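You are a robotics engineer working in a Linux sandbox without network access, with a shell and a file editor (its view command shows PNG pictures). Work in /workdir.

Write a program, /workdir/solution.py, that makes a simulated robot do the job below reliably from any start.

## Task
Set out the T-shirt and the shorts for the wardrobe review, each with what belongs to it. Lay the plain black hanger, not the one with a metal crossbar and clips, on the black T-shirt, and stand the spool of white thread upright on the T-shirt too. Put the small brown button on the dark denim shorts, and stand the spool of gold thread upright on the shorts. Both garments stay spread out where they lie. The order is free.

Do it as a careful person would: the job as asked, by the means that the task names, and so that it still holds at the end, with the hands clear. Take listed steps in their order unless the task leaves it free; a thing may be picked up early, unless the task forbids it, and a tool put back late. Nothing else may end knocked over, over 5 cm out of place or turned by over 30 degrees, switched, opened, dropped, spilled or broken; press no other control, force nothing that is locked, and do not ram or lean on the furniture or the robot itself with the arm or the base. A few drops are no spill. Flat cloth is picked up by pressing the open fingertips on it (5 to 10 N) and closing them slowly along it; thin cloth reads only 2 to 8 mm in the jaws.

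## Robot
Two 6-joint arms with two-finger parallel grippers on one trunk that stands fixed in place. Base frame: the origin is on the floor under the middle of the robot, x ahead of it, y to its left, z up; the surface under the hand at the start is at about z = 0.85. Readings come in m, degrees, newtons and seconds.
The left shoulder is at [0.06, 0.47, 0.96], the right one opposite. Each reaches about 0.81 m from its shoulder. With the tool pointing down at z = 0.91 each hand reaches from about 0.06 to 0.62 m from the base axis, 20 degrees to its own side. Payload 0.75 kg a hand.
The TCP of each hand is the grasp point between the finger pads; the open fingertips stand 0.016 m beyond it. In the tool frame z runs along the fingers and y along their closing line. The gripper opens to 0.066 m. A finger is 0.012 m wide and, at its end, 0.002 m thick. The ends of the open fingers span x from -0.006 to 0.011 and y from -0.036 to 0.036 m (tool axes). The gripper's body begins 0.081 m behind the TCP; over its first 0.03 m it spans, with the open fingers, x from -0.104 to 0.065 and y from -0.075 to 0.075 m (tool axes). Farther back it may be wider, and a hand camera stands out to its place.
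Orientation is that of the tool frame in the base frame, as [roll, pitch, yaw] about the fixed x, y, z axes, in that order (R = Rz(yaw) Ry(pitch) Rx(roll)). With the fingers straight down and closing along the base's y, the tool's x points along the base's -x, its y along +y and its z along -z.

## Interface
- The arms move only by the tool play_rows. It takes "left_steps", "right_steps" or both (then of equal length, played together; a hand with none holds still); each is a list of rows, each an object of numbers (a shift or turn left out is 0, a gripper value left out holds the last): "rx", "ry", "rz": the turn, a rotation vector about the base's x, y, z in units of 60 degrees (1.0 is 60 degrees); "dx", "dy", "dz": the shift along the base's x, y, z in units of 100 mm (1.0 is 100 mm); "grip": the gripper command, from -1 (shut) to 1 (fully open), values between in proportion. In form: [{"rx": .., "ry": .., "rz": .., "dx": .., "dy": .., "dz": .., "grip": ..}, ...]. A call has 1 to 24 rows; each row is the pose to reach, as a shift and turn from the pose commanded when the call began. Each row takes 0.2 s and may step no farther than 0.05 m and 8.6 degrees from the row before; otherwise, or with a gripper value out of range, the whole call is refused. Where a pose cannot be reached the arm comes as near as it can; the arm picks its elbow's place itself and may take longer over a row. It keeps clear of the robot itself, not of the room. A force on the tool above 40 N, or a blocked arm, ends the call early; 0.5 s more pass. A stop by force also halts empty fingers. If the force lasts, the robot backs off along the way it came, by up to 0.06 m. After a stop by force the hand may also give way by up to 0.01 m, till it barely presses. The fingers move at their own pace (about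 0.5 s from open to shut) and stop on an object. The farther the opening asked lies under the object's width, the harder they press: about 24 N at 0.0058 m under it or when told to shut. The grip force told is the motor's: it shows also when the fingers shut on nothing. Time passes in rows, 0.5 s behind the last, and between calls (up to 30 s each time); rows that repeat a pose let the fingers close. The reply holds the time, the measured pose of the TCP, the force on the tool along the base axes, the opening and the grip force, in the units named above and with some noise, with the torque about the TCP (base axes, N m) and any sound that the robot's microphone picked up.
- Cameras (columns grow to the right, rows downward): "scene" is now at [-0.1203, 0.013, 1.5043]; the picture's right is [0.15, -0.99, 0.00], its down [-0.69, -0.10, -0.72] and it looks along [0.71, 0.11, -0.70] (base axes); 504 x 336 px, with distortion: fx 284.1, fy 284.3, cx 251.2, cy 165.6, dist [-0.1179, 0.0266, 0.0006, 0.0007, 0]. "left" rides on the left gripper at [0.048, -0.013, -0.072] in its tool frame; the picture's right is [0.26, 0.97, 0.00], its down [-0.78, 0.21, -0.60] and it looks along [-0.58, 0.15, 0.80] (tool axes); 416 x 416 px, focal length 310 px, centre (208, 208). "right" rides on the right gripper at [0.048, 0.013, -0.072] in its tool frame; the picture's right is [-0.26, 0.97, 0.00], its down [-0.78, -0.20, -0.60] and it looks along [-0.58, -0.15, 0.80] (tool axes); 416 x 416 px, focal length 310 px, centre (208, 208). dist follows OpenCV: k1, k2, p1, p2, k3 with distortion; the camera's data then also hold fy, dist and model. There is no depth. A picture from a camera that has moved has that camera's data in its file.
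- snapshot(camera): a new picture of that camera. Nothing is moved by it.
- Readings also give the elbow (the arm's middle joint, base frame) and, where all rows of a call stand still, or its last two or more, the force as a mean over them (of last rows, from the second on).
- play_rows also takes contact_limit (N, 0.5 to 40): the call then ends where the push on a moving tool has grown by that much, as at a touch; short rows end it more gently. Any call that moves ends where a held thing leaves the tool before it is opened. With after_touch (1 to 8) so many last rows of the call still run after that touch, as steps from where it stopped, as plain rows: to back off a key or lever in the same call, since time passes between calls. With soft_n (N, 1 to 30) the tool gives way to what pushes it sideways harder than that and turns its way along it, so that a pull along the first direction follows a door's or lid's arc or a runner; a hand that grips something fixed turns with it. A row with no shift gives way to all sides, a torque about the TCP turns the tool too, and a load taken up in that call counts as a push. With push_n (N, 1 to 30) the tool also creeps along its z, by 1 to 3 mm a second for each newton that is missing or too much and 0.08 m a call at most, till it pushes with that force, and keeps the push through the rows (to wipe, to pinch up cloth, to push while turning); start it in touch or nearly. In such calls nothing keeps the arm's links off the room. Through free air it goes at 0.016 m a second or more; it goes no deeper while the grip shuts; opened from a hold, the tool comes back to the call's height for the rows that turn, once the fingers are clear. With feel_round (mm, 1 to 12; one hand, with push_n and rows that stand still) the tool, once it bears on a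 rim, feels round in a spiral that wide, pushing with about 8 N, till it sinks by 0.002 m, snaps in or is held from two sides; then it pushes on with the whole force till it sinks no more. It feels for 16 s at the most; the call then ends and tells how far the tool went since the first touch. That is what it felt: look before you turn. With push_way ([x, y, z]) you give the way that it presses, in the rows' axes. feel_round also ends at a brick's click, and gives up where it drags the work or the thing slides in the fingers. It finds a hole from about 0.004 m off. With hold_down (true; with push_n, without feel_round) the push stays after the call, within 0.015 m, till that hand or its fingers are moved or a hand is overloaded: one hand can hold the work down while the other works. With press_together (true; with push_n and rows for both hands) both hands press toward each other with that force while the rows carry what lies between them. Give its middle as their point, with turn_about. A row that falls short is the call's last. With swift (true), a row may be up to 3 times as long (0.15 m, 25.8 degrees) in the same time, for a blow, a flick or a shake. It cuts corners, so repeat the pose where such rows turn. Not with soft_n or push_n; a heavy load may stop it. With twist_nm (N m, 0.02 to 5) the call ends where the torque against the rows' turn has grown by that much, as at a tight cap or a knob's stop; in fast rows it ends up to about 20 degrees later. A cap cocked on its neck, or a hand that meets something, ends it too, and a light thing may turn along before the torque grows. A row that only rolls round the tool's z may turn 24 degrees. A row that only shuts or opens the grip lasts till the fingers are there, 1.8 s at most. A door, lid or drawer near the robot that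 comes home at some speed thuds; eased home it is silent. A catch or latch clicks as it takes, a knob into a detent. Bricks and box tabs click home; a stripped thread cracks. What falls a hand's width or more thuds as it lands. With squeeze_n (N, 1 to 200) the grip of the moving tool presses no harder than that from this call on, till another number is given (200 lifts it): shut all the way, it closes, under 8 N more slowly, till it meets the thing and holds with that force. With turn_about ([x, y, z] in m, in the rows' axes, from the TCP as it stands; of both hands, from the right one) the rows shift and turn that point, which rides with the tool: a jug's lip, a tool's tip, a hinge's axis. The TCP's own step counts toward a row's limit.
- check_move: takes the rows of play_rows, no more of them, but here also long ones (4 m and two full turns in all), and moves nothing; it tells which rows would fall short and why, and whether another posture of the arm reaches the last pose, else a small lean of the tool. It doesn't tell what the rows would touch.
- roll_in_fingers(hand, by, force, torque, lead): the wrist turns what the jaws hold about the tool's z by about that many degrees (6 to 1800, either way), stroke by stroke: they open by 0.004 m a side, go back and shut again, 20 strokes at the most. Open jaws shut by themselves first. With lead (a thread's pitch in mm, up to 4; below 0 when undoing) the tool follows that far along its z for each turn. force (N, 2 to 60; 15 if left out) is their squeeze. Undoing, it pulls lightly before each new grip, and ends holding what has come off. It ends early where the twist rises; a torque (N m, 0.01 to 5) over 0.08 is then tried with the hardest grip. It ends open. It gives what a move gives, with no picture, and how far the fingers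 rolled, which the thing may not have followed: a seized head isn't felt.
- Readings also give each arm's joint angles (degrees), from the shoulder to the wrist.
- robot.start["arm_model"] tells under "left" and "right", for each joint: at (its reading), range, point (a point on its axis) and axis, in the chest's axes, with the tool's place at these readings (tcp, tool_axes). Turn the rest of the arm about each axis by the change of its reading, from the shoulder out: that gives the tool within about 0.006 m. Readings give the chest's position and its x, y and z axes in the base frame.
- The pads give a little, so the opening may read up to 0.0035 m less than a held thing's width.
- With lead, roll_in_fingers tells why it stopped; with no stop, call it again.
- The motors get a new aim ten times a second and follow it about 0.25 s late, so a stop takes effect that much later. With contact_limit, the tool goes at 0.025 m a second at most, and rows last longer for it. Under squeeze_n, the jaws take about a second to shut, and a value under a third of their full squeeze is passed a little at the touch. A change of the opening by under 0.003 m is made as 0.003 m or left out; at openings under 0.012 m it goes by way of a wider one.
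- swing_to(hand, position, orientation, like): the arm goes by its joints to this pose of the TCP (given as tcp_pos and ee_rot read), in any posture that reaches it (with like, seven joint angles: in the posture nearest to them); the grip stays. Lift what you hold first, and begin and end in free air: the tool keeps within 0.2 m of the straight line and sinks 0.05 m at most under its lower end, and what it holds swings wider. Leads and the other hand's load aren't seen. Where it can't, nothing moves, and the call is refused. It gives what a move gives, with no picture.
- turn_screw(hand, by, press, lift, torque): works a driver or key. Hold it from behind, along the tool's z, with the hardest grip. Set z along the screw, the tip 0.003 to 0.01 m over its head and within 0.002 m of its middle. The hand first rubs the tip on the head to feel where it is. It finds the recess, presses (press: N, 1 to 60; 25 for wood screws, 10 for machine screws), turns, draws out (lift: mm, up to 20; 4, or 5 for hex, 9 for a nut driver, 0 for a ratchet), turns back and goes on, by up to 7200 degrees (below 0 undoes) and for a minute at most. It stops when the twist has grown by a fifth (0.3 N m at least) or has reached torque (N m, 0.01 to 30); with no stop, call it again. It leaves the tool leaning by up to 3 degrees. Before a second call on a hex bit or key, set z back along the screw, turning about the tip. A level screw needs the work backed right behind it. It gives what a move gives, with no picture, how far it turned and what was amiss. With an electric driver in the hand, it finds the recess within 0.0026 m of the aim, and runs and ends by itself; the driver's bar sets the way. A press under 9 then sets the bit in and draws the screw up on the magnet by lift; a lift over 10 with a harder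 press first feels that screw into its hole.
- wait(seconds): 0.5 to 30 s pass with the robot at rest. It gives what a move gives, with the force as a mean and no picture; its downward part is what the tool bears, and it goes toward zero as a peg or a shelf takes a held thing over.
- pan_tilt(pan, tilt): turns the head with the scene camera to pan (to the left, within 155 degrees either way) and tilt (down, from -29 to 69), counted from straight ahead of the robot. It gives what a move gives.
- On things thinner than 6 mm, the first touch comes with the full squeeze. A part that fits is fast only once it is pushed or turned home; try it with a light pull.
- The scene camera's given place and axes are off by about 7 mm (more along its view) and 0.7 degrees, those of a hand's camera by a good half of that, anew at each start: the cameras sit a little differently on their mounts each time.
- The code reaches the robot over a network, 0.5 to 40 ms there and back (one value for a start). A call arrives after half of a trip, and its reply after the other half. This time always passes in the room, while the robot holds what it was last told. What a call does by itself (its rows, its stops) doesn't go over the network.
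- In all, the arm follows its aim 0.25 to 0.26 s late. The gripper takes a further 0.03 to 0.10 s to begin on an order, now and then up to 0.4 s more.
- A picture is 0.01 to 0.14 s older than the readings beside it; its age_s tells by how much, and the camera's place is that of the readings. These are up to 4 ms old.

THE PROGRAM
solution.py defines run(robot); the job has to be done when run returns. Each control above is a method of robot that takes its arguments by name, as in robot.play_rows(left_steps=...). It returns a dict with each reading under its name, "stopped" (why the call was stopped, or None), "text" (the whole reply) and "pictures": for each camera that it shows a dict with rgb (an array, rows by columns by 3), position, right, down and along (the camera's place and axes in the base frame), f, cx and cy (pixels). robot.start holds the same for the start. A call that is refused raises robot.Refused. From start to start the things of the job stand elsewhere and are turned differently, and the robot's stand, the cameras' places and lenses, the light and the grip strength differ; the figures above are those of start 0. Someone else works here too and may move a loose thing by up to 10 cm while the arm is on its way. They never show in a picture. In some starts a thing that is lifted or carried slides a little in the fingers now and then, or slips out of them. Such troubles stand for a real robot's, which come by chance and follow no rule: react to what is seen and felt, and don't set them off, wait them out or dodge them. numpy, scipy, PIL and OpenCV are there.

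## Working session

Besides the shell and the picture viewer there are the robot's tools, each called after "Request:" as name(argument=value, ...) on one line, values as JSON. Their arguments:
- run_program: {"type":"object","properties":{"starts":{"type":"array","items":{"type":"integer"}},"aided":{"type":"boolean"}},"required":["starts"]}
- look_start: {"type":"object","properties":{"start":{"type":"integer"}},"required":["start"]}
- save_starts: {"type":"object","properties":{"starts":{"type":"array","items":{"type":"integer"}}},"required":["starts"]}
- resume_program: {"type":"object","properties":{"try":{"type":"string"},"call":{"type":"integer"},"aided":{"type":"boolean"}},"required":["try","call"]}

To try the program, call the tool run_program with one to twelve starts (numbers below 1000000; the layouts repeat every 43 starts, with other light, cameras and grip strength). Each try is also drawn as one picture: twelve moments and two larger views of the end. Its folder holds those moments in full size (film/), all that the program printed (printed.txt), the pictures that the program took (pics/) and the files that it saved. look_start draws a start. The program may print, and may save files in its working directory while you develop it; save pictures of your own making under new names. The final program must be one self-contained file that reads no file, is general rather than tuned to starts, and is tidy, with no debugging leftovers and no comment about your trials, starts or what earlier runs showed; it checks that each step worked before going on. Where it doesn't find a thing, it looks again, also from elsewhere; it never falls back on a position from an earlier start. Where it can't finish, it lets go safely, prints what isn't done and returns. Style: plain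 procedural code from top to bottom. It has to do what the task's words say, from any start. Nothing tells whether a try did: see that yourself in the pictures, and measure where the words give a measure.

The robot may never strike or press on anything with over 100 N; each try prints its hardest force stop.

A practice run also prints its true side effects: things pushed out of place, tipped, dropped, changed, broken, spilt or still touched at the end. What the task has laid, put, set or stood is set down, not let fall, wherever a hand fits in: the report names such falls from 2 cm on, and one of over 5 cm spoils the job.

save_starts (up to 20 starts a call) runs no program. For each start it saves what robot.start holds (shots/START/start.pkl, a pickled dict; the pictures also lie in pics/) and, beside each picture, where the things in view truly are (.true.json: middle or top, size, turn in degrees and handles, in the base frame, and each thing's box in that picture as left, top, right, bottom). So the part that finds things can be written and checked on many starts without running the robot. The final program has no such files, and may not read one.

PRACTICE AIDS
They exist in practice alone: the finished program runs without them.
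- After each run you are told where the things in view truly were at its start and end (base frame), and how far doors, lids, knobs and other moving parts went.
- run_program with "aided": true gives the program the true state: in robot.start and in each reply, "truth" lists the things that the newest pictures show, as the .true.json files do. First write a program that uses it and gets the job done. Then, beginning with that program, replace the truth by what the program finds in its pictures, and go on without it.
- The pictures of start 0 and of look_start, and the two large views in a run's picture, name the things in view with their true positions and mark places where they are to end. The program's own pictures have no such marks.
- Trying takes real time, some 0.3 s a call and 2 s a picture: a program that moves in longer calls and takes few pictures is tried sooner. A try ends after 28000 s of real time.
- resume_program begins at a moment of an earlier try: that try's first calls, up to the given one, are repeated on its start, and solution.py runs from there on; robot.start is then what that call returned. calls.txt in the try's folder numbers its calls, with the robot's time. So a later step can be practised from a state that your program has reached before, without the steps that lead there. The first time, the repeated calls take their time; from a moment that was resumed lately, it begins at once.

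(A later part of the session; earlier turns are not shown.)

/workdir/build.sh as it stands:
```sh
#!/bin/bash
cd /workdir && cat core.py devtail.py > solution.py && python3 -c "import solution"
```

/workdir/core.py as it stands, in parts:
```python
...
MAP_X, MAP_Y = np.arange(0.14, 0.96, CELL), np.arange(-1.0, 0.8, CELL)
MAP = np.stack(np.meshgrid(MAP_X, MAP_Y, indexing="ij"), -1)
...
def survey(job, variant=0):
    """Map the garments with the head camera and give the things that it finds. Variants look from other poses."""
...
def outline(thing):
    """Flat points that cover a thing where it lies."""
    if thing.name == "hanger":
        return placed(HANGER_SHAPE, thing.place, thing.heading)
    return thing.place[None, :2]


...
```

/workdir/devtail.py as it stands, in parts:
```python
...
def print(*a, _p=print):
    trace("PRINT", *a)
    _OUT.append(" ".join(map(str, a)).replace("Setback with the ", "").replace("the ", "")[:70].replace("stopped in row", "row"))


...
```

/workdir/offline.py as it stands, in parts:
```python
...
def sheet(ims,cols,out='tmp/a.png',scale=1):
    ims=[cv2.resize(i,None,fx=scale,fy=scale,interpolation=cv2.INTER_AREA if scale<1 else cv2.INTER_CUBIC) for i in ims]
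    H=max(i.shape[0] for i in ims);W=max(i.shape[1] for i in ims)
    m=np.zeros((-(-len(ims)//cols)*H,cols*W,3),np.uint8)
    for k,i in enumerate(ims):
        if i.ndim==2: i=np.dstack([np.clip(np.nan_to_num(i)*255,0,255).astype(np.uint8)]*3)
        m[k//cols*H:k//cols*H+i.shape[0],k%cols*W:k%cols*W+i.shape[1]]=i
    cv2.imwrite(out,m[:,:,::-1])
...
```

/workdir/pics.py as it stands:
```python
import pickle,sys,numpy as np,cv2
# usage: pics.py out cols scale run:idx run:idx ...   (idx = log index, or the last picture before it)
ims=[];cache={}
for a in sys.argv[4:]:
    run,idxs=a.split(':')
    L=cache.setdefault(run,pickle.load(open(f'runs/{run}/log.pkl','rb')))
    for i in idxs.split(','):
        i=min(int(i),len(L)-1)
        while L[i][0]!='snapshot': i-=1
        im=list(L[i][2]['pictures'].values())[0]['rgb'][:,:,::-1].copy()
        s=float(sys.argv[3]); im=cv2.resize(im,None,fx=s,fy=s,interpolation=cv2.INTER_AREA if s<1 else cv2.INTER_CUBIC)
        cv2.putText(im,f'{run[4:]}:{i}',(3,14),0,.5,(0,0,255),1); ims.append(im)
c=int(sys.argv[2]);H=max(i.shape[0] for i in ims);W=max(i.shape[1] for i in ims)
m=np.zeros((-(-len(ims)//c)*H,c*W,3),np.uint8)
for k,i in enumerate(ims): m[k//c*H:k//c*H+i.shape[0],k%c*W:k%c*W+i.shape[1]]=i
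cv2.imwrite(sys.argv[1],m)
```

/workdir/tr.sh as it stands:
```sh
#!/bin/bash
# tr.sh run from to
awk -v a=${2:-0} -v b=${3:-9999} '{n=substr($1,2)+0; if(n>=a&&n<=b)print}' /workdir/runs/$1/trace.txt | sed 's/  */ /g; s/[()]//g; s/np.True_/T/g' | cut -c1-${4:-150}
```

Request:
run_program(starts=[20,21,22,23,24,25,26,27,28,29,30,31])

```text
start 20: the program ran to its end; ended at 286 s after 202 calls; force stops 1, the hardest at 40 N; side effects: none; picture: runs/029_start20/film.png
truly, at the start (base frame, m): T-shirt hanger middle [0.466, -0.11, 0.854], turned -90.0 degrees; black T-shirt middle [0.548, -0.57, 0.852], its own corners (two of the hem, then the upper outer ends) [[0.26, -0.335, 0.852], [0.26, -0.805, 0.852], [0.727, -0.88, 0.851], [0.728, -0.261, 0.851]], the middle of its top edge [0.812, -0.57, 0.852], 100% lying open; thread spool middle [0.618, -0.041, 0.871], turned 20.0 degrees; button middle [0.418, 0.21, 0.852], turned 61.0 degrees; denim shorts middle [0.649, 0.25, 0.853], its own corners (two of the hem, then the upper outer ends) [[0.463, 0.513, 0.852], [0.463, -0.013, 0.852], [0.837, 0.051, 0.855], [0.837, 0.447, 0.859]], the middle of its top edge [0.838, 0.25, 0.852], 100% lying open; gold topstitching thread middle [0.321, 0.415, 0.871], turned 150.0 degrees
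truly, at the end (base frame, m): T-shirt hanger middle [0.579, -0.598, 0.858], turned -146.0 degrees; black T-shirt middle [0.548, -0.57, 0.852], its own corners (two of the hem, then the upper outer ends) [[0.26, -0.335, 0.852], [0.26, -0.805, 0.852], [0.727, -0.88, 0.851], [0.728, -0.261, 0.851]], the middle of its top edge [0.812, -0.57, 0.852], 100% lying open; thread spool middle [0.4, -0.461, 0.875], turned -26.0 degrees; button middle [0.532, 0.177, 0.857], turned 65.0 degrees; denim shorts middle [0.649, 0.25, 0.853], its own corners (two of the hem, then the upper outer ends) [[0.463, 0.513, 0.852], [0.463, -0.014, 0.852], [0.837, 0.05, 0.853], [0.837, 0.449, 0.857]], the middle of its top edge [0.838, 0.25, 0.852], 100% lying open; gold topstitching thread middle [0.596, 0.356, 0.876], turned 150.0 degrees
Done.

start 21: the program ran to its end; ended at 429 s after 321 calls; force stops 0; side effects: none; picture: runs/029_start21/film.png
truly, at the start (base frame, m): T-shirt hanger middle [0.466, -0.01, 0.854], turned -90.0 degrees; black T-shirt middle [0.548, -0.47, 0.852], its own corners (two of the hem, then the upper outer ends) [[0.26, -0.235, 0.852], [0.26, -0.705, 0.852], [0.728, -0.78, 0.851], [0.728, -0.161, 0.851]], the middle of its top edge [0.812, -0.47, 0.852], 100% lying open; thread spool middle [0.65, 0.024, 0.871], turned -66.0 degrees; button middle [0.387, 0.274, 0.852], turned 107.0 degrees; denim shorts middle [0.649, 0.35, 0.853], its own corners (two of the hem, then the upper outer ends) [[0.463, 0.613, 0.852], [0.463, 0.087, 0.852], [0.837, 0.151, 0.855], [0.837, 0.548, 0.859]], the middle of its top edge [0.837, 0.35, 0.852], 100% lying open; gold topstitching thread middle [0.308, 0.482, 0.871], turned -17.0 degrees
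truly, at the end (base frame, m): T-shirt hanger middle [0.587, -0.492, 0.858], turned -149.0 degrees; black T-shirt middle [0.548, -0.47, 0.852], its own corners (two of the hem, then the upper outer ends) [[0.265, -0.234, 0.852], [0.26, -0.704, 0.852], [0.728, -0.78, 0.851], [0.727, -0.161, 0.851]], the middle of its top edge [0.812, -0.47, 0.852], 100% lying open; thread spool middle [0.537, -0.589, 0.875], turned -133.0 degrees; button middle [0.57, 0.25, 0.857], turned 92.0 degrees; denim shorts middle [0.649, 0.35, 0.853], its own corners (two of the hem, then the upper outer ends) [[0.463, 0.613, 0.852], [0.463, 0.087, 0.852], [0.837, 0.15, 0.853], [0.837, 0.549, 0.857]], the middle of its top edge [0.837, 0.35, 0.852], 100% lying open; gold topstitching thread middle [0.613, 0.451, 0.876], turned -18.0 degrees
Setback with the hanger: stopped in row 6 (right hand): the held thing left the tool; the commanded pose is now the measured one
Done.

start 22: the program ran to its end; ended at 291 s after 208 calls; force stops 0; side effects: none; picture: runs/029_start22/film.png
truly, at the start (base frame, m): T-shirt hanger middle [0.466, -0.11, 0.854], turned -90.0 degrees; black T-shirt middle [0.548, -0.57, 0.852], its own corners (two of the hem, then the upper outer ends) [[0.26, -0.335, 0.852], [0.26, -0.805, 0.852], [0.727, -0.88, 0.851], [0.728, -0.261, 0.851]], the middle of its top edge [0.812, -0.57, 0.852], 100% lying open; thread spool middle [0.717, -0.139, 0.871], turned 15.0 degrees; button middle [0.329, 0.21, 0.852], turned 133.0 degrees; denim shorts middle [0.649, 0.25, 0.853], its own corners (two of the hem, then the upper outer ends) [[0.463, 0.513, 0.852], [0.463, -0.013, 0.852], [0.837, 0.051, 0.855], [0.837, 0.447, 0.859]], the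 middle of its top edge [0.838, 0.25, 0.852], 100% lying open; gold topstitching thread middle [0.377, 0.239, 0.871], turned -164.0 degrees
truly, at the end (base frame, m): T-shirt hanger middle [0.59, -0.609, 0.858], turned -146.0 degrees; black T-shirt middle [0.548, -0.57, 0.852], its own corners (two of the hem, then the upper outer ends) [[0.26, -0.335, 0.852], [0.26, -0.805, 0.852], [0.727, -0.88, 0.851], [0.728, -0.261, 0.851]], the middle of its top edge [0.812, -0.57, 0.852], 100% lying open; thread spool middle [0.426, -0.462, 0.875], turned -10.0 degrees; button middle [0.535, 0.189, 0.857], turned 147.0 degrees; denim shorts middle [0.649, 0.25, 0.853], its own corners (two of the hem, then the upper outer ends) [[0.463, 0.513, 0.852], [0.463, -0.014, 0.852], [0.837, 0.05, 0.853], [0.837, 0.449, 0.857]], the middle of its top edge [0.838, 0.25, 0.852], 100% lying open; gold topstitching thread middle [0.593, 0.356, 0.876], turned -139.0 degrees
Done.

start 23: the program ran to its end; ended at 290 s after 202 calls; force stops 0; side effects: none; picture: runs/029_start23/film.png
truly, at the start (base frame, m): T-shirt hanger middle [0.466, -0.11, 0.854], turned -90.0 degrees; black T-shirt middle [0.548, -0.57, 0.852], its own corners (two of the hem, then the upper outer ends) [[0.26, -0.335, 0.852], [0.26, -0.805, 0.852], [0.728, -0.88, 0.851], [0.728, -0.261, 0.851]], the middle of its top edge [0.812, -0.57, 0.852], 100% lying open; thread spool middle [0.693, -0.158, 0.871], turned 67.0 degrees; denim shorts middle [0.649, 0.25, 0.853], its own corners (two of the hem, then the upper outer ends) [[0.463, 0.513, 0.852], [0.463, -0.013, 0.852], [0.837, 0.051, 0.855], [0.837, 0.448, 0.859]], the middle of its top edge [0.837, 0.25, 0.852],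 100% lying open; gold topstitching thread middle [0.296, 0.268, 0.871], turned 93.0 degrees
truly, at the end (base frame, m): T-shirt hanger middle [0.577, -0.585, 0.858], turned -144.0 degrees; black T-shirt middle [0.548, -0.57, 0.852], its own corners (two of the hem, then the upper outer ends) [[0.26, -0.335, 0.852], [0.26, -0.805, 0.852], [0.728, -0.88, 0.851], [0.728, -0.261, 0.851]], the middle of its top edge [0.812, -0.57, 0.852], 100% lying open; thread spool middle [0.414, -0.45, 0.875], turned 50.0 degrees; button middle [0.524, 0.167, 0.857], turned -177.0 degrees; denim shorts middle [0.649, 0.25, 0.853], its own corners (two of the hem, then the upper outer ends) [[0.463, 0.513, 0.852], [0.463, -0.013, 0.852], [0.837, 0.05, 0.853], [0.837, 0.449, 0.857]], the middle of its top edge [0.837, 0.25, 0.852], 100% lying open; gold topstitching thread middle [0.596, 0.358, 0.876], turned 121.0 degrees
Done.

start 24: the program ran to its end; ended at 308 s after 223 calls; force stops 0; side effects: none; picture: runs/029_start24/film.png
truly, at the start (base frame, m): T-shirt hanger middle [0.466, -0.11, 0.854], turned -90.0 degrees; black T-shirt middle [0.548, -0.57, 0.852], its own corners (two of the hem, then the upper outer ends) [[0.26, -0.335, 0.852], [0.26, -0.805, 0.852], [0.728, -0.88, 0.851], [0.728, -0.261, 0.851]], the middle of its top edge [0.812, -0.57, 0.852], 100% lying open; thread spool middle [0.627, -0.13, 0.871], turned 93.0 degrees; button middle [0.244, 0.245, 0.852], turned 152.0 degrees; denim shorts middle [0.649, 0.25, 0.853], its own corners (two of the hem, then the upper outer ends) [[0.463, 0.513, 0.852], [0.463, -0.013, 0.852], [0.837, 0.051, 0.855], [0.837, 0.448, 0.859]], the middle of its top edge [0.837, 0.25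, 0.852], 100% lying open; gold topstitching thread middle [0.423, 0.214, 0.871], turned -135.0 degrees
truly, at the end (base frame, m): T-shirt hanger middle [0.586, -0.609, 0.858], turned -146.0 degrees; black T-shirt middle [0.548, -0.57, 0.852], its own corners (two of the hem, then the upper outer ends) [[0.26, -0.335, 0.852], [0.26, -0.805, 0.852], [0.728, -0.88, 0.851], [0.728, -0.261, 0.851]], the middle of its top edge [0.812, -0.57, 0.852], 100% lying open; thread spool middle [0.415, -0.472, 0.875], turned 59.0 degrees; button middle [0.521, 0.154, 0.857], turned 170.0 degrees; denim shorts middle [0.649, 0.25, 0.853], its own corners (two of the hem, then the upper outer ends) [[0.463, 0.514, 0.852], [0.463, -0.013, 0.852], [0.837, 0.05, 0.853], [0.837, 0.449, 0.857]], the middle of its top edge [0.837, 0.25, 0.852], 100% lying open; gold topstitching thread middle [0.596, 0.334, 0.876], turned -113.0 degrees
Setback with the white spool: the white spool is not where it was
Done.

start 25: the program ran to its end; ended at 302 s after 218 calls; force stops 0; side effects: none; picture: runs/029_start25/film.png
truly, at the start (base frame, m): T-shirt hanger middle [0.466, -0.06, 0.854], turned -90.0 degrees; black T-shirt middle [0.548, -0.52, 0.852], its own corners (two of the hem, then the upper outer ends) [[0.26, -0.285, 0.852], [0.26, -0.755, 0.852], [0.728, -0.83, 0.851], [0.728, -0.211, 0.851]], the middle of its top edge [0.812, -0.52, 0.852], 100% lying open; thread spool middle [0.699, -0.143, 0.871], turned -10.0 degrees; button middle [0.42, 0.253, 0.852], turned -64.0 degrees; denim shorts middle [0.649, 0.3, 0.853], its own corners (two of the hem, then the upper outer ends) [[0.463, 0.563, 0.852], [0.463, 0.037, 0.852], [0.837, 0.101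, 0.855], [0.837, 0.498, 0.859]], the middle of its top edge [0.837, 0.3, 0.852], 100% lying open; gold topstitching thread middle [0.316, 0.285, 0.871], turned -138.0 degrees
truly, at the end (base frame, m): T-shirt hanger middle [0.556, -0.537, 0.858], turned -142.0 degrees; black T-shirt middle [0.548, -0.52, 0.852], its own corners (two of the hem, then the upper outer ends) [[0.26, -0.285, 0.852], [0.26, -0.755, 0.852], [0.728, -0.83, 0.851], [0.728, -0.211, 0.851]], the middle of its top edge [0.812, -0.52, 0.852], 100% lying open; thread spool middle [0.383, -0.401, 0.875], turned -24.0 degrees; button middle [0.54, 0.208, 0.857], turned -77.0 degrees; denim shorts middle [0.649, 0.3, 0.853], its own corners (two of the hem, then the upper outer ends) [[0.463, 0.564, 0.852], [0.463, 0.037, 0.852], [0.837, 0.1, 0.853], [0.837, 0.499, 0.857]], the middle of its top edge [0.837, 0.3, 0.852], 100% lying open; gold topstitching thread middle [0.611, 0.391, 0.876], turned -113.0 degrees
Done.

start 26: the program ran to its end; ended at 350 s after 268 calls; force stops 0; side effects: none; picture: runs/029_start26/film.png
truly, at the start (base frame, m): T-shirt hanger middle [0.466, 0.04, 0.854], turned -90.0 degrees; black T-shirt middle [0.548, -0.42, 0.852], its own corners (two of the hem, then the upper outer ends) [[0.26, -0.185, 0.852], [0.26, -0.655, 0.852], [0.728, -0.73, 0.851], [0.728, -0.111, 0.851]], the middle of its top edge [0.812, -0.42, 0.852], 100% lying open; thread spool middle [0.616, -0.027, 0.871], turned -82.0 degrees; button middle [0.436, 0.335, 0.852], turned 43.0 degrees; denim shorts middle [0.649, 0.4, 0.853], its own corners (two of the hem, then the upper outer ends) [[0.463, 0.663, 0.852], [0.463, 0.137, 0.852], [0.837,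 0.201, 0.855], [0.837, 0.598, 0.859]], the middle of its top edge [0.837, 0.4, 0.852], 100% lying open; gold topstitching thread middle [0.331, 0.605, 0.871], turned 117.0 degrees
truly, at the end (base frame, m): T-shirt hanger middle [0.58, -0.455, 0.858], turned -148.0 degrees; black T-shirt middle [0.548, -0.42, 0.852], its own corners (two of the hem, then the upper outer ends) [[0.26, -0.185, 0.852], [0.26, -0.655, 0.852], [0.728, -0.73, 0.851], [0.728, -0.111, 0.851]], the middle of its top edge [0.812, -0.42, 0.852], 100% lying open; thread spool middle [0.404, -0.302, 0.875], turned -97.0 degrees; button middle [0.58, 0.287, 0.857], turned 44.0 degrees; denim shorts middle [0.649, 0.4, 0.853], its own corners (two of the hem, then the upper outer ends) [[0.463, 0.664, 0.852], [0.463, 0.137, 0.852], [0.837, 0.2, 0.853], [0.837, 0.599, 0.857]], the middle of its top edge [0.837, 0.4, 0.852], 100% lying open; gold topstitching thread middle [0.608, 0.475, 0.876], turned 90.0 degrees
Done.

start 27: the program ran to its end; ended at 367 s after 259 calls; force stops 1, the hardest at 40 N; side effects: none; picture: runs/029_start27/film.png
truly, at the start (base frame, m): T-shirt hanger middle [0.466, -0.11, 0.854], turned -90.0 degrees; black T-shirt middle [0.548, -0.57, 0.852], its own corners (two of the hem, then the upper outer ends) [[0.26, -0.335, 0.852], [0.26, -0.805, 0.852], [0.727, -0.88, 0.851], [0.728, -0.261, 0.851]], the middle of its top edge [0.812, -0.57, 0.852], 100% lying open; thread spool middle [0.63, -0.115, 0.871], turned -96.0 degrees; button middle [0.322, 0.239, 0.852], turned -59.0 degrees; denim shorts middle [0.649, 0.25, 0.853], its own corners (two of the hem, then the upper outer ends) [[0.463, 0.513, 0.852], [0.463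, -0.013, 0.852], [0.837, 0.051, 0.855], [0.837, 0.447, 0.859]], the middle of its top edge [0.838, 0.25, 0.852], 100% lying open; gold topstitching thread middle [0.429, 0.455, 0.871], turned -37.0 degrees
truly, at the end (base frame, m): T-shirt hanger middle [0.581, -0.577, 0.858], turned -154.0 degrees; black T-shirt middle [0.548, -0.57, 0.852], its own corners (two of the hem, then the upper outer ends) [[0.26, -0.335, 0.852], [0.26, -0.805, 0.852], [0.727, -0.88, 0.851], [0.728, -0.261, 0.851]], the middle of its top edge [0.812, -0.57, 0.852], 100% lying open; thread spool middle [0.355, -0.446, 0.875], turned -128.0 degrees; button middle [0.532, 0.175, 0.857], turned -53.0 degrees; denim shorts middle [0.649, 0.25, 0.853], its own corners (two of the hem, then the upper outer ends) [[0.463, 0.513, 0.852], [0.463, -0.014, 0.852], [0.837, 0.05, 0.853], [0.837, 0.449, 0.857]], the middle of its top edge [0.838, 0.25, 0.852], 100% lying open; gold topstitching thread middle [0.597, 0.355, 0.876], turned -46.0 degrees
Setback with the button: the button is not where it was
Done.

start 28: the program ran to its end; ended at 296 s after 209 calls; force stops 1, the hardest at 40 N; side effects: none; picture: runs/029_start28/film.png
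truly, at the start (base frame, m): T-shirt hanger middle [0.466, -0.11, 0.854], turned -90.0 degrees; black T-shirt middle [0.548, -0.57, 0.852], its own corners (two of the hem, then the upper outer ends) [[0.26, -0.335, 0.852], [0.26, -0.805, 0.852], [0.728, -0.88, 0.851], [0.728, -0.261, 0.851]], the middle of its top edge [0.812, -0.57, 0.852], 100% lying open; thread spool middle [0.709, -0.182, 0.871], turned -58.0 degrees; button middle [0.347, 0.148, 0.852], turned 38.0 degrees; denim shorts middle [0.649, 0.25, 0.853], its own corners (two of the hem, then the upper outer ends) [[0.463, 0.513, 0.852], [0.463, -0.013, 0.852], [0.837, 0.051, 0.855], [0.837, 0.448, 0.859]], the middle of its top edge [0.837, 0.25, 0.852], 100% lying open; gold topstitching thread middle [0.341, 0.335, 0.871], turned 142.0 degrees
truly, at the end (base frame, m): T-shirt hanger middle [0.592, -0.61, 0.858], turned -146.0 degrees; black T-shirt middle [0.548, -0.57, 0.852], its own corners (two of the hem, then the upper outer ends) [[0.26, -0.335, 0.852], [0.26, -0.805, 0.852], [0.728, -0.88, 0.851], [0.728, -0.261, 0.851]], the middle of its top edge [0.812, -0.57, 0.852], 100% lying open; thread spool middle [0.423, -0.461, 0.875], turned -76.0 degrees; button middle [0.533, 0.191, 0.857], turned 52.0 degrees; denim shorts middle [0.649, 0.251, 0.853], its own corners (two of the hem, then the upper outer ends) [[0.463, 0.513, 0.852], [0.462, -0.011, 0.852], [0.837, 0.05, 0.853], [0.837, 0.449, 0.857]], the middle of its top edge [0.838, 0.25, 0.852], 100% lying open; gold topstitching thread middle [0.595, 0.355, 0.876], turned 151.0 degrees
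Done.

start 29: the program ran to its end; ended at 411 s after 269 calls; force stops 0; side effects: none; picture: runs/029_start29/film.png
truly, at the start (base frame, m): T-shirt hanger middle [0.466, -0.11, 0.854], turned -90.0 degrees; black T-shirt middle [0.548, -0.57, 0.852], its own corners (two of the hem, then the upper outer ends) [[0.26, -0.335, 0.852], [0.26, -0.805, 0.852], [0.728, -0.88, 0.851], [0.728, -0.261, 0.851]], the middle of its top edge [0.812, -0.57, 0.852], 100% lying open; thread spool middle [0.685, -0.107, 0.871], turned -64.0 degrees; button middle [0.362, 0.195, 0.852], turned -2.0 degrees; denim shorts middle [0.649, 0.25, 0.853], its own corners (two of the hem, then the upper outer ends) [[0.463, 0.513, 0.852], [0.463, -0.013, 0.852], [0.837, 0.051, 0.855], [0.837, 0.448, 0.859]], the middle of its top edge [0.837, 0.25, 0.852], 100% lying open; gold topstitching thread middle [0.426, 0.244, 0.871], turned 118.0 degrees
truly, at the end (base frame, m): T-shirt hanger middle [0.608, -0.567, 0.858], turned -161.0 degrees; black T-shirt middle [0.548, -0.57, 0.852], its own corners (two of the hem, then the upper outer ends) [[0.26, -0.335, 0.852], [0.26, -0.805, 0.852], [0.728, -0.88, 0.851], [0.728, -0.261, 0.851]], the middle of its top edge [0.812, -0.57, 0.852], 100% lying open; thread spool middle [0.499, -0.683, 0.875], turned -127.0 degrees; button middle [0.547, 0.201, 0.857], turned 15.0 degrees; denim shorts middle [0.649, 0.25, 0.853], its own corners (two of the hem, then the upper outer ends) [[0.463, 0.514, 0.852], [0.463, -0.013, 0.852], [0.837, 0.05, 0.853], [0.837, 0.449, 0.857]], the middle of its top edge [0.837, 0.25, 0.852], 100% lying open; gold topstitching thread middle [0.605, 0.379, 0.876], turned 128.0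 degrees
Setback with the gold spool: the gold spool is not seen where it was
Setback with the gold spool: the gold spool is not in the fingers
Setback with the gold spool: the gold spool is not where it was
Done.

start 30: the program ran to its end; ended at 331 s after 231 calls; force stops 0; side effects: none; picture: runs/029_start30/film.png
truly, at the start (base frame, m): T-shirt hanger middle [0.466, -0.06, 0.854], turned -90.0 degrees; black T-shirt middle [0.548, -0.52, 0.852], its own corners (two of the hem, then the upper outer ends) [[0.26, -0.285, 0.852], [0.26, -0.755, 0.852], [0.728, -0.83, 0.851], [0.728, -0.211, 0.851]], the middle of its top edge [0.812, -0.52, 0.852], 100% lying open; thread spool middle [0.616, -0.026, 0.871], turned 83.0 degrees; button middle [0.395, 0.198, 0.852], turned -31.0 degrees; denim shorts middle [0.649, 0.3, 0.853], its own corners (two of the hem, then the upper outer ends) [[0.463, 0.563, 0.852], [0.463, 0.037, 0.852], [0.837, 0.101, 0.855], [0.837, 0.498, 0.859]], the middle of its top edge [0.837, 0.3, 0.852], 100% lying open; gold topstitching thread middle [0.314, 0.262, 0.871], turned 152.0 degrees
truly, at the end (base frame, m): T-shirt hanger middle [0.606, -0.535, 0.858], turned -143.0 degrees; black T-shirt middle [0.548, -0.52, 0.852], its own corners (two of the hem, then the upper outer ends) [[0.26, -0.285, 0.852], [0.26, -0.755, 0.852], [0.728, -0.83, 0.851], [0.728, -0.211, 0.851]], the middle of its top edge [0.812, -0.52, 0.852], 100% lying open; thread spool middle [0.441, -0.401, 0.875], turned 54.0 degrees; button middle [0.558, 0.231, 0.857], turned -4.0 degrees; denim shorts middle [0.649, 0.3, 0.853], its own corners (two of the hem, then the upper outer ends) [[0.463, 0.563, 0.852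], [0.463, 0.037, 0.852], [0.837, 0.1, 0.853], [0.837, 0.499, 0.857]], the middle of its top edge [0.837, 0.3, 0.852], 100% lying open; gold topstitching thread middle [0.603, 0.406, 0.876], turned -174.0 degrees
Setback with the button: the button is not seen where it was
Done.

start 31: the program ran to its end; ended at 322 s after 241 calls; force stops 0; side effects: none; picture: runs/029_start31/film.png
truly, at the start (base frame, m): T-shirt hanger middle [0.466, -0.01, 0.854], turned -90.0 degrees; black T-shirt middle [0.548, -0.47, 0.852], its own corners (two of the hem, then the upper outer ends) [[0.26, -0.235, 0.852], [0.26, -0.705, 0.852], [0.728, -0.78, 0.851], [0.728, -0.161, 0.851]], the middle of its top edge [0.812, -0.47, 0.852], 100% lying open; thread spool middle [0.657, -0.05, 0.871], turned 165.0 degrees; button middle [0.434, 0.254, 0.852], turned -46.0 degrees; denim shorts middle [0.649, 0.35, 0.853], its own corners (two of the hem, then the upper outer ends) [[0.463, 0.613, 0.852], [0.463, 0.087, 0.852], [0.837, 0.151, 0.855], [0.837, 0.548, 0.859]], the middle of its top edge [0.837, 0.35, 0.852], 100% lying open; gold topstitching thread middle [0.434, 0.419, 0.871], turned -20.0 degrees
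truly, at the end (base frame, m): T-shirt hanger middle [0.594, -0.479, 0.858], turned -151.0 degrees; black T-shirt middle [0.548, -0.47, 0.852], its own corners (two of the hem, then the upper outer ends) [[0.267, -0.236, 0.852], [0.26, -0.705, 0.852], [0.728, -0.78, 0.851], [0.728, -0.161, 0.851]], the middle of its top edge [0.812, -0.47, 0.852], 100% lying open; thread spool middle [0.404, -0.339, 0.875], turned 152.0 degrees; button middle [0.579, 0.285, 0.857], turned -40.0 degrees; denim shorts middle [0.649, 0.35, 0.853], its own corners (two of the hem, then the upper outer ends) [[0.463, 0.614, 0.852], [0.463, 0.087, 0.852], [0.837, 0.15, 0.853], [0.837, 0.549, 0.857]], the middle of its top edge [0.837, 0.35, 0.852], 100% lying open; gold topstitching thread middle [0.608, 0.463, 0.876], turned -12.0 degrees
Setback with the hanger: stopped in row 5 (right hand): the held thing left the tool; the commanded pose is now the measured one
Done.
```

```bash
cd /workdir && ls runs/029_start29 runs/029_start29/film; ls runs/029_start29/pics | grep png | tr '\n' ' '; head -5 runs/029_start29/calls.txt | cut -c1-200; python - <<'EOF'
import cv2,numpy as np
ims=[cv2.resize(cv2.imread(f'runs/029_start{s}/film.png')[600:1000,20:620][60:300,20:500],None,fx=0.9,fy=0.9) for s in range(20,32)]
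for s,i in zip(range(20,32),ims): cv2.putText(i,str(s),(3,16),0,.6,(0,0,255),2)
cv2.imwrite('tmp/a.png',np.vstack([np.hstack(ims[k:k+3]) for k in range(0,12,3)]))
EOF
```

```text
runs/029_start29:
calls.txt
film
film.png
pics
printed.txt
solution.py

runs/029_start29/film:
00_0s.png
01_19s.png
02_48s.png
03_82s.png
04_108s.png
05_135s.png
06_171s.png
07_202s.png
08_236s.png
09_299s.png
10_375s.png
11_411s.png
000_left.png 000_right.png 000_scene.png 008_scene.png 010_scene.png 014_right.png 016_right.png 033_right.png 067_right.png 070_right.png 073_right.png 129_right.png 131_right.png 135_right.png 161_right.png 165_left.png 169_scene.png 171_scene.png 174_left.png 178_scene.png 180_scene.png 182_left.png 185_left.png 187_left.png 189_left.png 193_left.png 195_left.png 197_left.png 206_left.png 211_scene.png 213_scene.png 215_left.png 217_left.png 221_left.png 224_left.png 227_left.png 249_left.png 254_left.png 256_left.png 258_left.png 293_left.png 297_scene.png 299_scene.png 301_right.png 304_left.png 1 5.2 s play_rows
2 7.9 s play_rows
3 13.0 s play_rows
4 15.8 s play_rows
5 17.0 s pan_tilt
```

View /workdir/tmp/a.png

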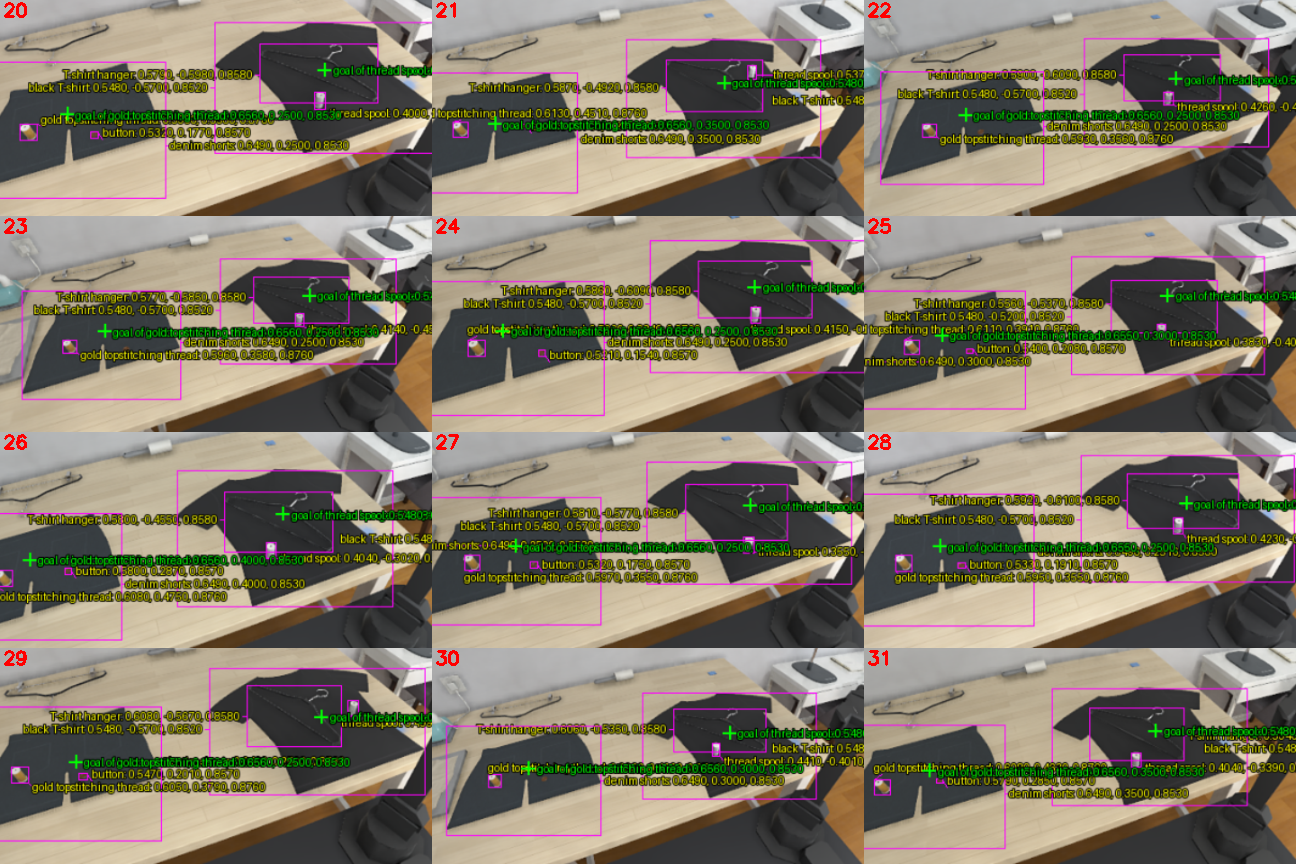

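```bash
cd /workdir && python - <<'EOF'
import cv2,numpy as np
names='165_left 174_left 182_left 185_left 187_left 189_left 193_left 195_left 197_left 206_left 215_left 217_left 221_left 224_left 227_left'.split()
ims=[cv2.resize(cv2.imread(f'runs/029_start29/pics/{n}.png'),None,fx=.62,fy=.62,interpolation=cv2.INTER_AREA) for n in names]
for n,i in zip(names,ims): cv2.putText(i,n,(3,16),0,.5,(0,0,255),1)
cv2.imwrite('tmp/b.png',np.vstack([np.hstack(ims[k:k+5]) for k in range(0,15,5)]))
EOF
```

```text
(no output)
```

View /workdir/tmp/b.png

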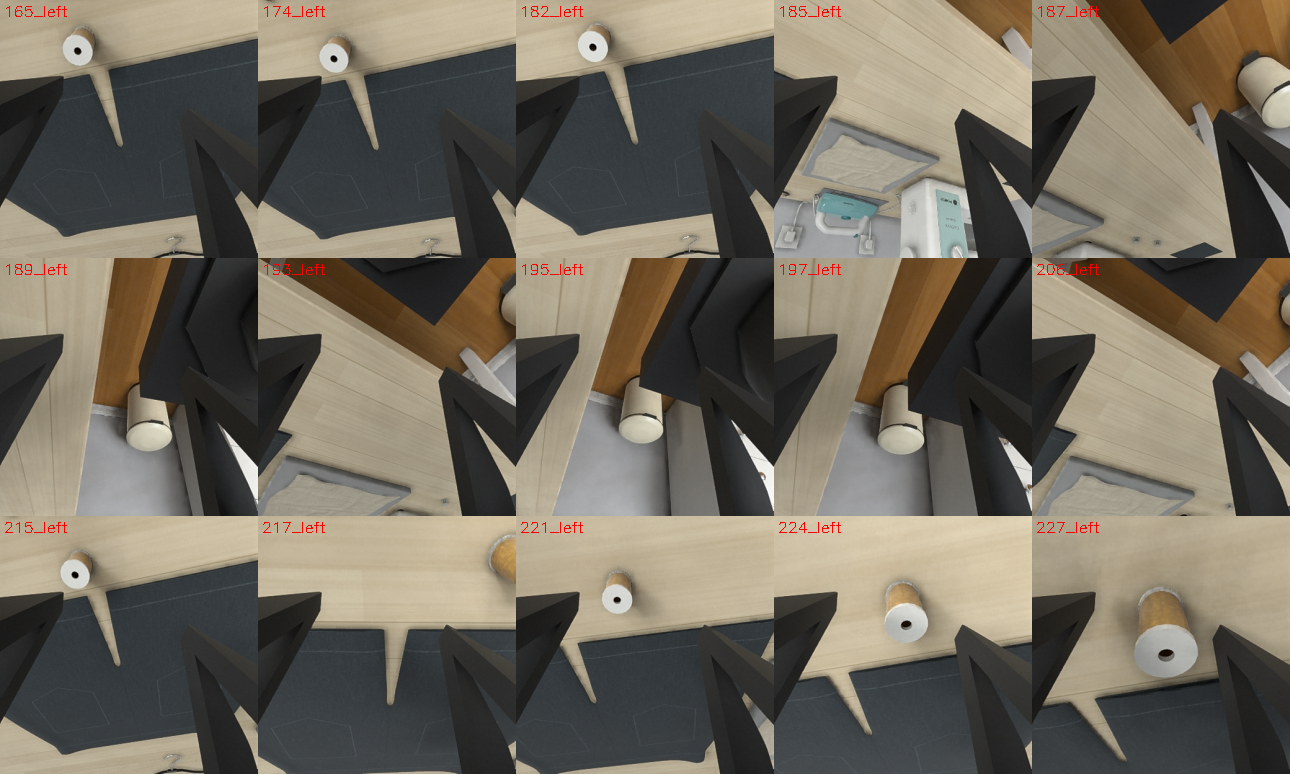

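```bash
cd /workdir && cp core.py tmp/core_v6.py && ./build.sh
```

```text
(no output)
```

Request:
run_program(starts=[29,21], aided=true)

```text
start 29: the program ran to its end; ended at 460 s after 332 calls; force stops 0; side effects: none; picture: runs/030_start29/film.png
truly, at the start (base frame, m): T-shirt hanger middle [0.466, -0.11, 0.854], turned -90.0 degrees; black T-shirt middle [0.548, -0.57, 0.852], its own corners (two of the hem, then the upper outer ends) [[0.26, -0.335, 0.852], [0.26, -0.805, 0.852], [0.728, -0.88, 0.851], [0.728, -0.261, 0.851]], the middle of its top edge [0.812, -0.57, 0.852], 100% lying open; thread spool middle [0.685, -0.107, 0.871], turned -64.0 degrees; button middle [0.362, 0.195, 0.852], turned -2.0 degrees; denim shorts middle [0.649, 0.25, 0.853], its own corners (two of the hem, then the upper outer ends) [[0.463, 0.513, 0.852], [0.463, -0.013, 0.852], [0.837, 0.051, 0.855], [0.837, 0.448, 0.859]], the middle of its top edge [0.837, 0.25, 0.852], 100% lying open; gold topstitching thread middle [0.426, 0.244, 0.871], turned 118.0 degrees
truly, at the end (base frame, m): T-shirt hanger middle [0.62, -0.566, 0.858], turned -151.0 degrees; black T-shirt middle [0.548, -0.57, 0.852], its own corners (two of the hem, then the upper outer ends) [[0.26, -0.335, 0.852], [0.261, -0.805, 0.852], [0.728, -0.88, 0.851], [0.728, -0.261, 0.851]], the middle of its top edge [0.812, -0.57, 0.852], 100% lying open; thread spool middle [0.392, -0.435, 0.875], turned -102.0 degrees; button middle [0.543, 0.204, 0.857], turned 17.0 degrees; denim shorts middle [0.649, 0.25, 0.853], its own corners (two of the hem, then the upper outer ends) [[0.463, 0.514, 0.852], [0.463, -0.013, 0.852], [0.837, 0.05, 0.853], [0.837, 0.449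, 0.857]], the middle of its top edge [0.837, 0.25, 0.852], 100% lying open; gold topstitching thread middle [0.608, 0.378, 0.876], turned 143.0 degrees
white spool: white spool is not where it was x1 | gold spool: gold spool is not where it was x1 | Done. x1

start 21: the program ran to its end; ended at 379 s after 298 calls; force stops 0; side effects: none; picture: runs/030_start21/film.png
truly, at the start (base frame, m): T-shirt hanger middle [0.466, -0.01, 0.854], turned -90.0 degrees; black T-shirt middle [0.548, -0.47, 0.852], its own corners (two of the hem, then the upper outer ends) [[0.26, -0.235, 0.852], [0.26, -0.705, 0.852], [0.728, -0.78, 0.851], [0.728, -0.161, 0.851]], the middle of its top edge [0.812, -0.47, 0.852], 100% lying open; thread spool middle [0.65, 0.024, 0.871], turned -66.0 degrees; button middle [0.387, 0.274, 0.852], turned 107.0 degrees; denim shorts middle [0.649, 0.35, 0.853], its own corners (two of the hem, then the upper outer ends) [[0.463, 0.613, 0.852], [0.463, 0.087, 0.852], [0.837, 0.151, 0.855], [0.837, 0.548, 0.859]], the middle of its top edge [0.837, 0.35, 0.852], 100% lying open; gold topstitching thread middle [0.308, 0.482, 0.871], turned -17.0 degrees
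truly, at the end (base frame, m): T-shirt hanger middle [0.592, -0.506, 0.858], turned -150.0 degrees; black T-shirt middle [0.547, -0.467, 0.852], its own corners (two of the hem, then the upper outer ends) [[0.26, -0.234, 0.852], [0.26, -0.702, 0.852], [0.726, -0.777, 0.851], [0.727, -0.161, 0.851]], the middle of its top edge [0.81, -0.467, 0.852], 100% lying open; thread spool middle [0.402, -0.355, 0.875], turned -113.0 degrees; button middle [0.571, 0.25, 0.857], turned 116.0 degrees; denim shorts middle [0.649, 0.35, 0.853], its own corners (two of the hem, then the upper outer ends) [[0.463, 0.613, 0.852], [0.463, 0.087, 0.852], [0.837, 0.15, 0.853], [0.837, 0.549, 0.857]], the middle of its top edge [0.837, 0.35, 0.852], 100% lying open; gold topstitching thread middle [0.608, 0.45, 0.876], turned -20.0 degrees
Done. x1
```

```bash
cd /workdir && ./tr.sh 030_start29 0 500 150 | grep -v hanger | cut -c1-130 | head -50; cat runs/029_start29/pics/165_left.json 2>/dev/null | head -c 700; ls runs/029_start29/pics | head -8
```

```text
[44] MARK carried [ 0.6084 -0.5697 0.9025] [[ 8.6, 4.7, -16.5], 88, [0.866, 0.906]]
[52] MARK release [ 0.6111 -0.5704 0.8789] [[ 9.9, 4.4, -15.9], 88, [0.852, 0.874]]
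[62] seen white spool [ 0.6826, -0.1118, 0.8639], [0.04, 0.03, 1. ], 0.96 1.0
[64] seen white spool [ 0.7375, -0.0785, 0.8607], [0.01, 0.01, 1. ], 0.92 1.0
[64] PRINT Setback with the white spool: the white spool is not where it was
[69] seen white spool [ 0.7438, -0.0804, 0.8581], [0.01, 0.02, 1. ], 0.95 1.0
[71] seen white spool [ 0.7438, -0.075 , 0.8613], [0.02, 0. , 1. ], 0.91 1.0
[75] MARK closed white spool 0.025 [ 0.7377 -0.0776 0.8768] [[ 3.3, -0.4, -5.8], 0, [0.85, 0.892]]
[84] MARK carried [ 0.5599 -0.1714 0.9036] [[10.1, -1.6, -5.6], 2, [0.876, 0.919]]
[112] MARK release [ 0.5599 -0.1708 0.8787] [[10.1, -2.2, -5.7], 5, [0.851, 0.895]]
[119] seen white spool [ 0.5728, -0.1847, 0.8706], [0.01, 0.05, 1. ], 0.96 1.0
[121] seen white spool [ 0.5767, -0.1786, 0.8689], [0.01, 0.04, 1. ], 0.97 1.0
[124] seen white spool [ 0.5785, -0.1751, 0.8691], [0.02, 0.04, 1. ], 0.98 1.0
[127] MARK closed white spool 0.0243 [ 0.5792 -0.1735 0.8782] [[-6.2, 2.5, -7.2], 0, [0.85, 0.892]]
[136] MARK carried [ 0.5251 -0.6882 0.9095] [[ 94.9, 122.2, -51.5], 90, [0.854, 0.862], [ -4.1, -3.8, -11.5], 2, [0.876, 0.919]]
[143] MARK release [ 0.5286 -0.6902 0.8878] [[ 91.4, 124.2, -29.8], 90, [0.854, 0.862], [ -3.6, -4.8, -11.8], 2, [0.855, 0.898]]
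[149] seen white spool [ 0.5188, -0.6916, 0.8772], [0.06, 0.02, 1. ], 0.95 1.0
[152] seen gold spool None 0.62
[158] survey {'gold spool': [0.452, 0.27 , 0.871], 0.77, True, 'white spool': [ 0.557, -0.699, 0.871], 0.84, True, 'button': [0.37
[161] seen gold spool [0.3056, 0.2548, 0.8771], [ 0.61, 0.78, -0.13], 0.59 0.62
[163] seen gold spool [0.4225, 0.2405, 0.869 ], [0.03, 0.04, 1. ], 0.88 0.99
[163] PRINT Setback with the gold spool: the gold spool is not where it was
[167] seen gold spool [0.4229, 0.2357, 0.8739], [-0.04, 0.07, 1. ], 0.87 0.99
[169] seen gold spool [0.4252, 0.2423, 0.873 ], [0.02, 0.05, 1. ], 0.92 0.99
[171] seen gold spool [0.4273, 0.2445, 0.8724], [0.03, 0.05, 1. ], 0.94 0.99
[174] MARK closed gold spool 0.0243 [0.4273 0.2457 0.8789] [[-1.3, 0.3, -6.9], 0, [0.851, 0.893]]
[182] MARK carried [0.6083 0.3778 0.905 ] [[-3.3, -1.8, -6. ], 1, [0.877, 0.92]]
[188] MARK release [0.6106 0.3791 0.8873] [[-2.6, -2.1, -6.3], 1, [0.86, 0.902]]
[194] seen gold spool [0.6071, 0.3703, 0.8813], [-0. , 0.07, 1. ], 0.87 0.99
[197] seen button [0.3569, 0.1863, 0.851 ], [ 0.04, -0.02, 1. ], 0.94 0.99
[200] seen button [0.3616, 0.1919, 0.8498], [ 0.04, -0. , 1. ], 0.95 0.99
[203] seen button [0.3629, 0.1934, 0.851 ], [ 0.04, -0.01, 1. ], 0.94 0.99
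[215] MARK closed button 0.0202 [0.3629 0.1864 0.8683] [[ -4.9, 4.6, -16.3], 0, [0.85, 0.854]]
[223] MARK carried [0.5486 0.2005 0.8943] [[ -6.6, 3.5, -16.3], 1, [0.876, 0.88]]
[231] MARK release [0.5495 0.2003 0.877 ] [[ -6.5, 3.7, -16. ], 1, [0.859, 0.863]]
[237] seen button [0.5409, 0.1972, 0.8582], [-0. , -0.03, 1. ], 0.95 0.99
[243] survey {'gold spool': [0.654, 0.417, 0.871], 0.75, True, 'white spool': [ 0.572, -0.711, 0.871], 0.82, True, 'button': [0.58
[247] seen white spool [ 0.5184, -0.6923, 0.877 ], [0.07, 0.02, 1. ], 0.96 1.0
[249] seen white spool [ 0.524 , -0.6911, 0.8751], [0.05, 0.02, 1. ], 0.97 1.0
[253] seen white spool [ 0.5279, -0.6904, 0.8752], [0.06, 0.02, 1. ], 0.97 1.0
[255] MARK closed white spool 0.024 [ 0.5261 -0.6917 0.8854] [[ 93.9, 125.7, -27.4], 90, [0.854, 0.862], [ -1.1, -5.3, -10.4], 1, 
[261] MARK carried [ 0.442 -0.7004 0.9112] [[ -1. , -5.6, -10.2], 1, [0.879, 0.922]]
[271] MARK release [ 0.4421 -0.7023 0.889 ] [[ -1.1, -6.7, -10. ], 2, [0.857, 0.9]]
[277] seen white spool [ 0.4344, -0.7033, 0.8769], [0.07, 0.02, 1. ], 0.95 1.0
[280] seen button [0.541 , 0.1963, 0.8561], [ 0.03, -0.02, 1. ], 0.93 0.99
[285] survey {'gold spool': [0.654, 0.417, 0.871], 0.74, True, 'white spool': [ 0.485, -0.725, 0.871], 0.8, True, 'button': [0.583
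[289] seen white spool [ 0.4341, -0.7034, 0.8777], [0.06, 0.01, 1. ], 0.96 1.0
[291] seen white spool [ 0.4407, -0.7029, 0.8754], [0.06, 0.02, 1. ], 0.96 1.0
[293] seen white spool [ 0.4448, -0.7027, 0.875 ], [0.07, 0.01, 1. ], 0.95 1.0
[297] MARK closed white spool 0.0243 [ 0.4459 -0.702 0.8832] [[-2.9, -5. , -8.2], 1, [0.854, 0.896]]
{"position": [0.385, 0.2916, 1.0728], "right": [0.2044, 0.9789, -0.0047], "down": [0.7856, -0.1612, 0.5974], "along": [0.584, -0.1258, -0.8019], "f": 309.7, "cx": 208.0, "cy": 208.0, "age_s": 0.043}000_left.json
000_left.png
000_right.json
000_right.png
000_scene.json
000_scene.png
008_scene.json
008_scene.png
```

```bash
cd /workdir && cat > t18.py <<'EOF'
"""replay all surveys of a run; draw maps with truth"""
import pickle,sys,numpy as np,cv2,core as C,offline as O
from types import SimpleNamespace as NS
C.park=lambda *a:None
def px(p): return (int((C.MAP_Y[-1]-p[1])/C.CELL),int((C.MAP_X[-1]-p[0])/C.CELL))
ims=[]
for run in sys.argv[1:]:
    L=pickle.load(open(f'runs/{run}/log.pkl','rb'))
    K=[i for i,(n,kw,r) in enumerate(L) if n=='pan_tilt']
    job=NS(robot=None,now=None,wood={},garments={},table=np.ones(C.MAP.shape[:2]))
    for k in list(zip(K[::2],K[1::2]))[:4]:
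        it=iter([L[k[0]][2],L[k[0]+1][2],L[k[1]][2],L[k[1]+1][2]])
        job.robot=NS(pan_tilt=lambda **kw:next(it),snapshot=lambda **kw:next(it))
        seen=C.survey(job)
        T={t['name']:t for i in k for t in L[i+1][2].get('truth',[])}
        m=(0.3*(job.table>0)+0.3*(job.cloth>0)+0.3*(job.cloth>0.05))[::-1,::-1]
        im=np.dstack([(m*255).astype(np.uint8)]*3).copy()
        for n,t in T.items():
            cv2.circle(im,px(t['centre']),2,(0,255,0),-1)
            for key,v in t.items():
                if 'corner' in key:
                    for c in v: cv2.circle(im,px(c),2,(0,255,0),-1)
        for s in seen.values():
            for p in C.outline(s): cv2.circle(im,px(p),1,(255,0,0),-1)
        cv2.putText(im,f'{run[4:]}:{k[0]}',(3,14),0,.45,(255,255,0),1); ims.append(im)
    print(T['black T-shirt'].keys())
O.sheet(ims,2,scale=1.4)
EOF
python t18.py 030_start29; python pics.py tmp/b.png 3 0.85 030_start29:152,161,163,156,158,243
```

```text
dict_keys(['name', 'centre', 'corners', 'top_z', 'own_corners', 'lies_open', 'neck'])
```

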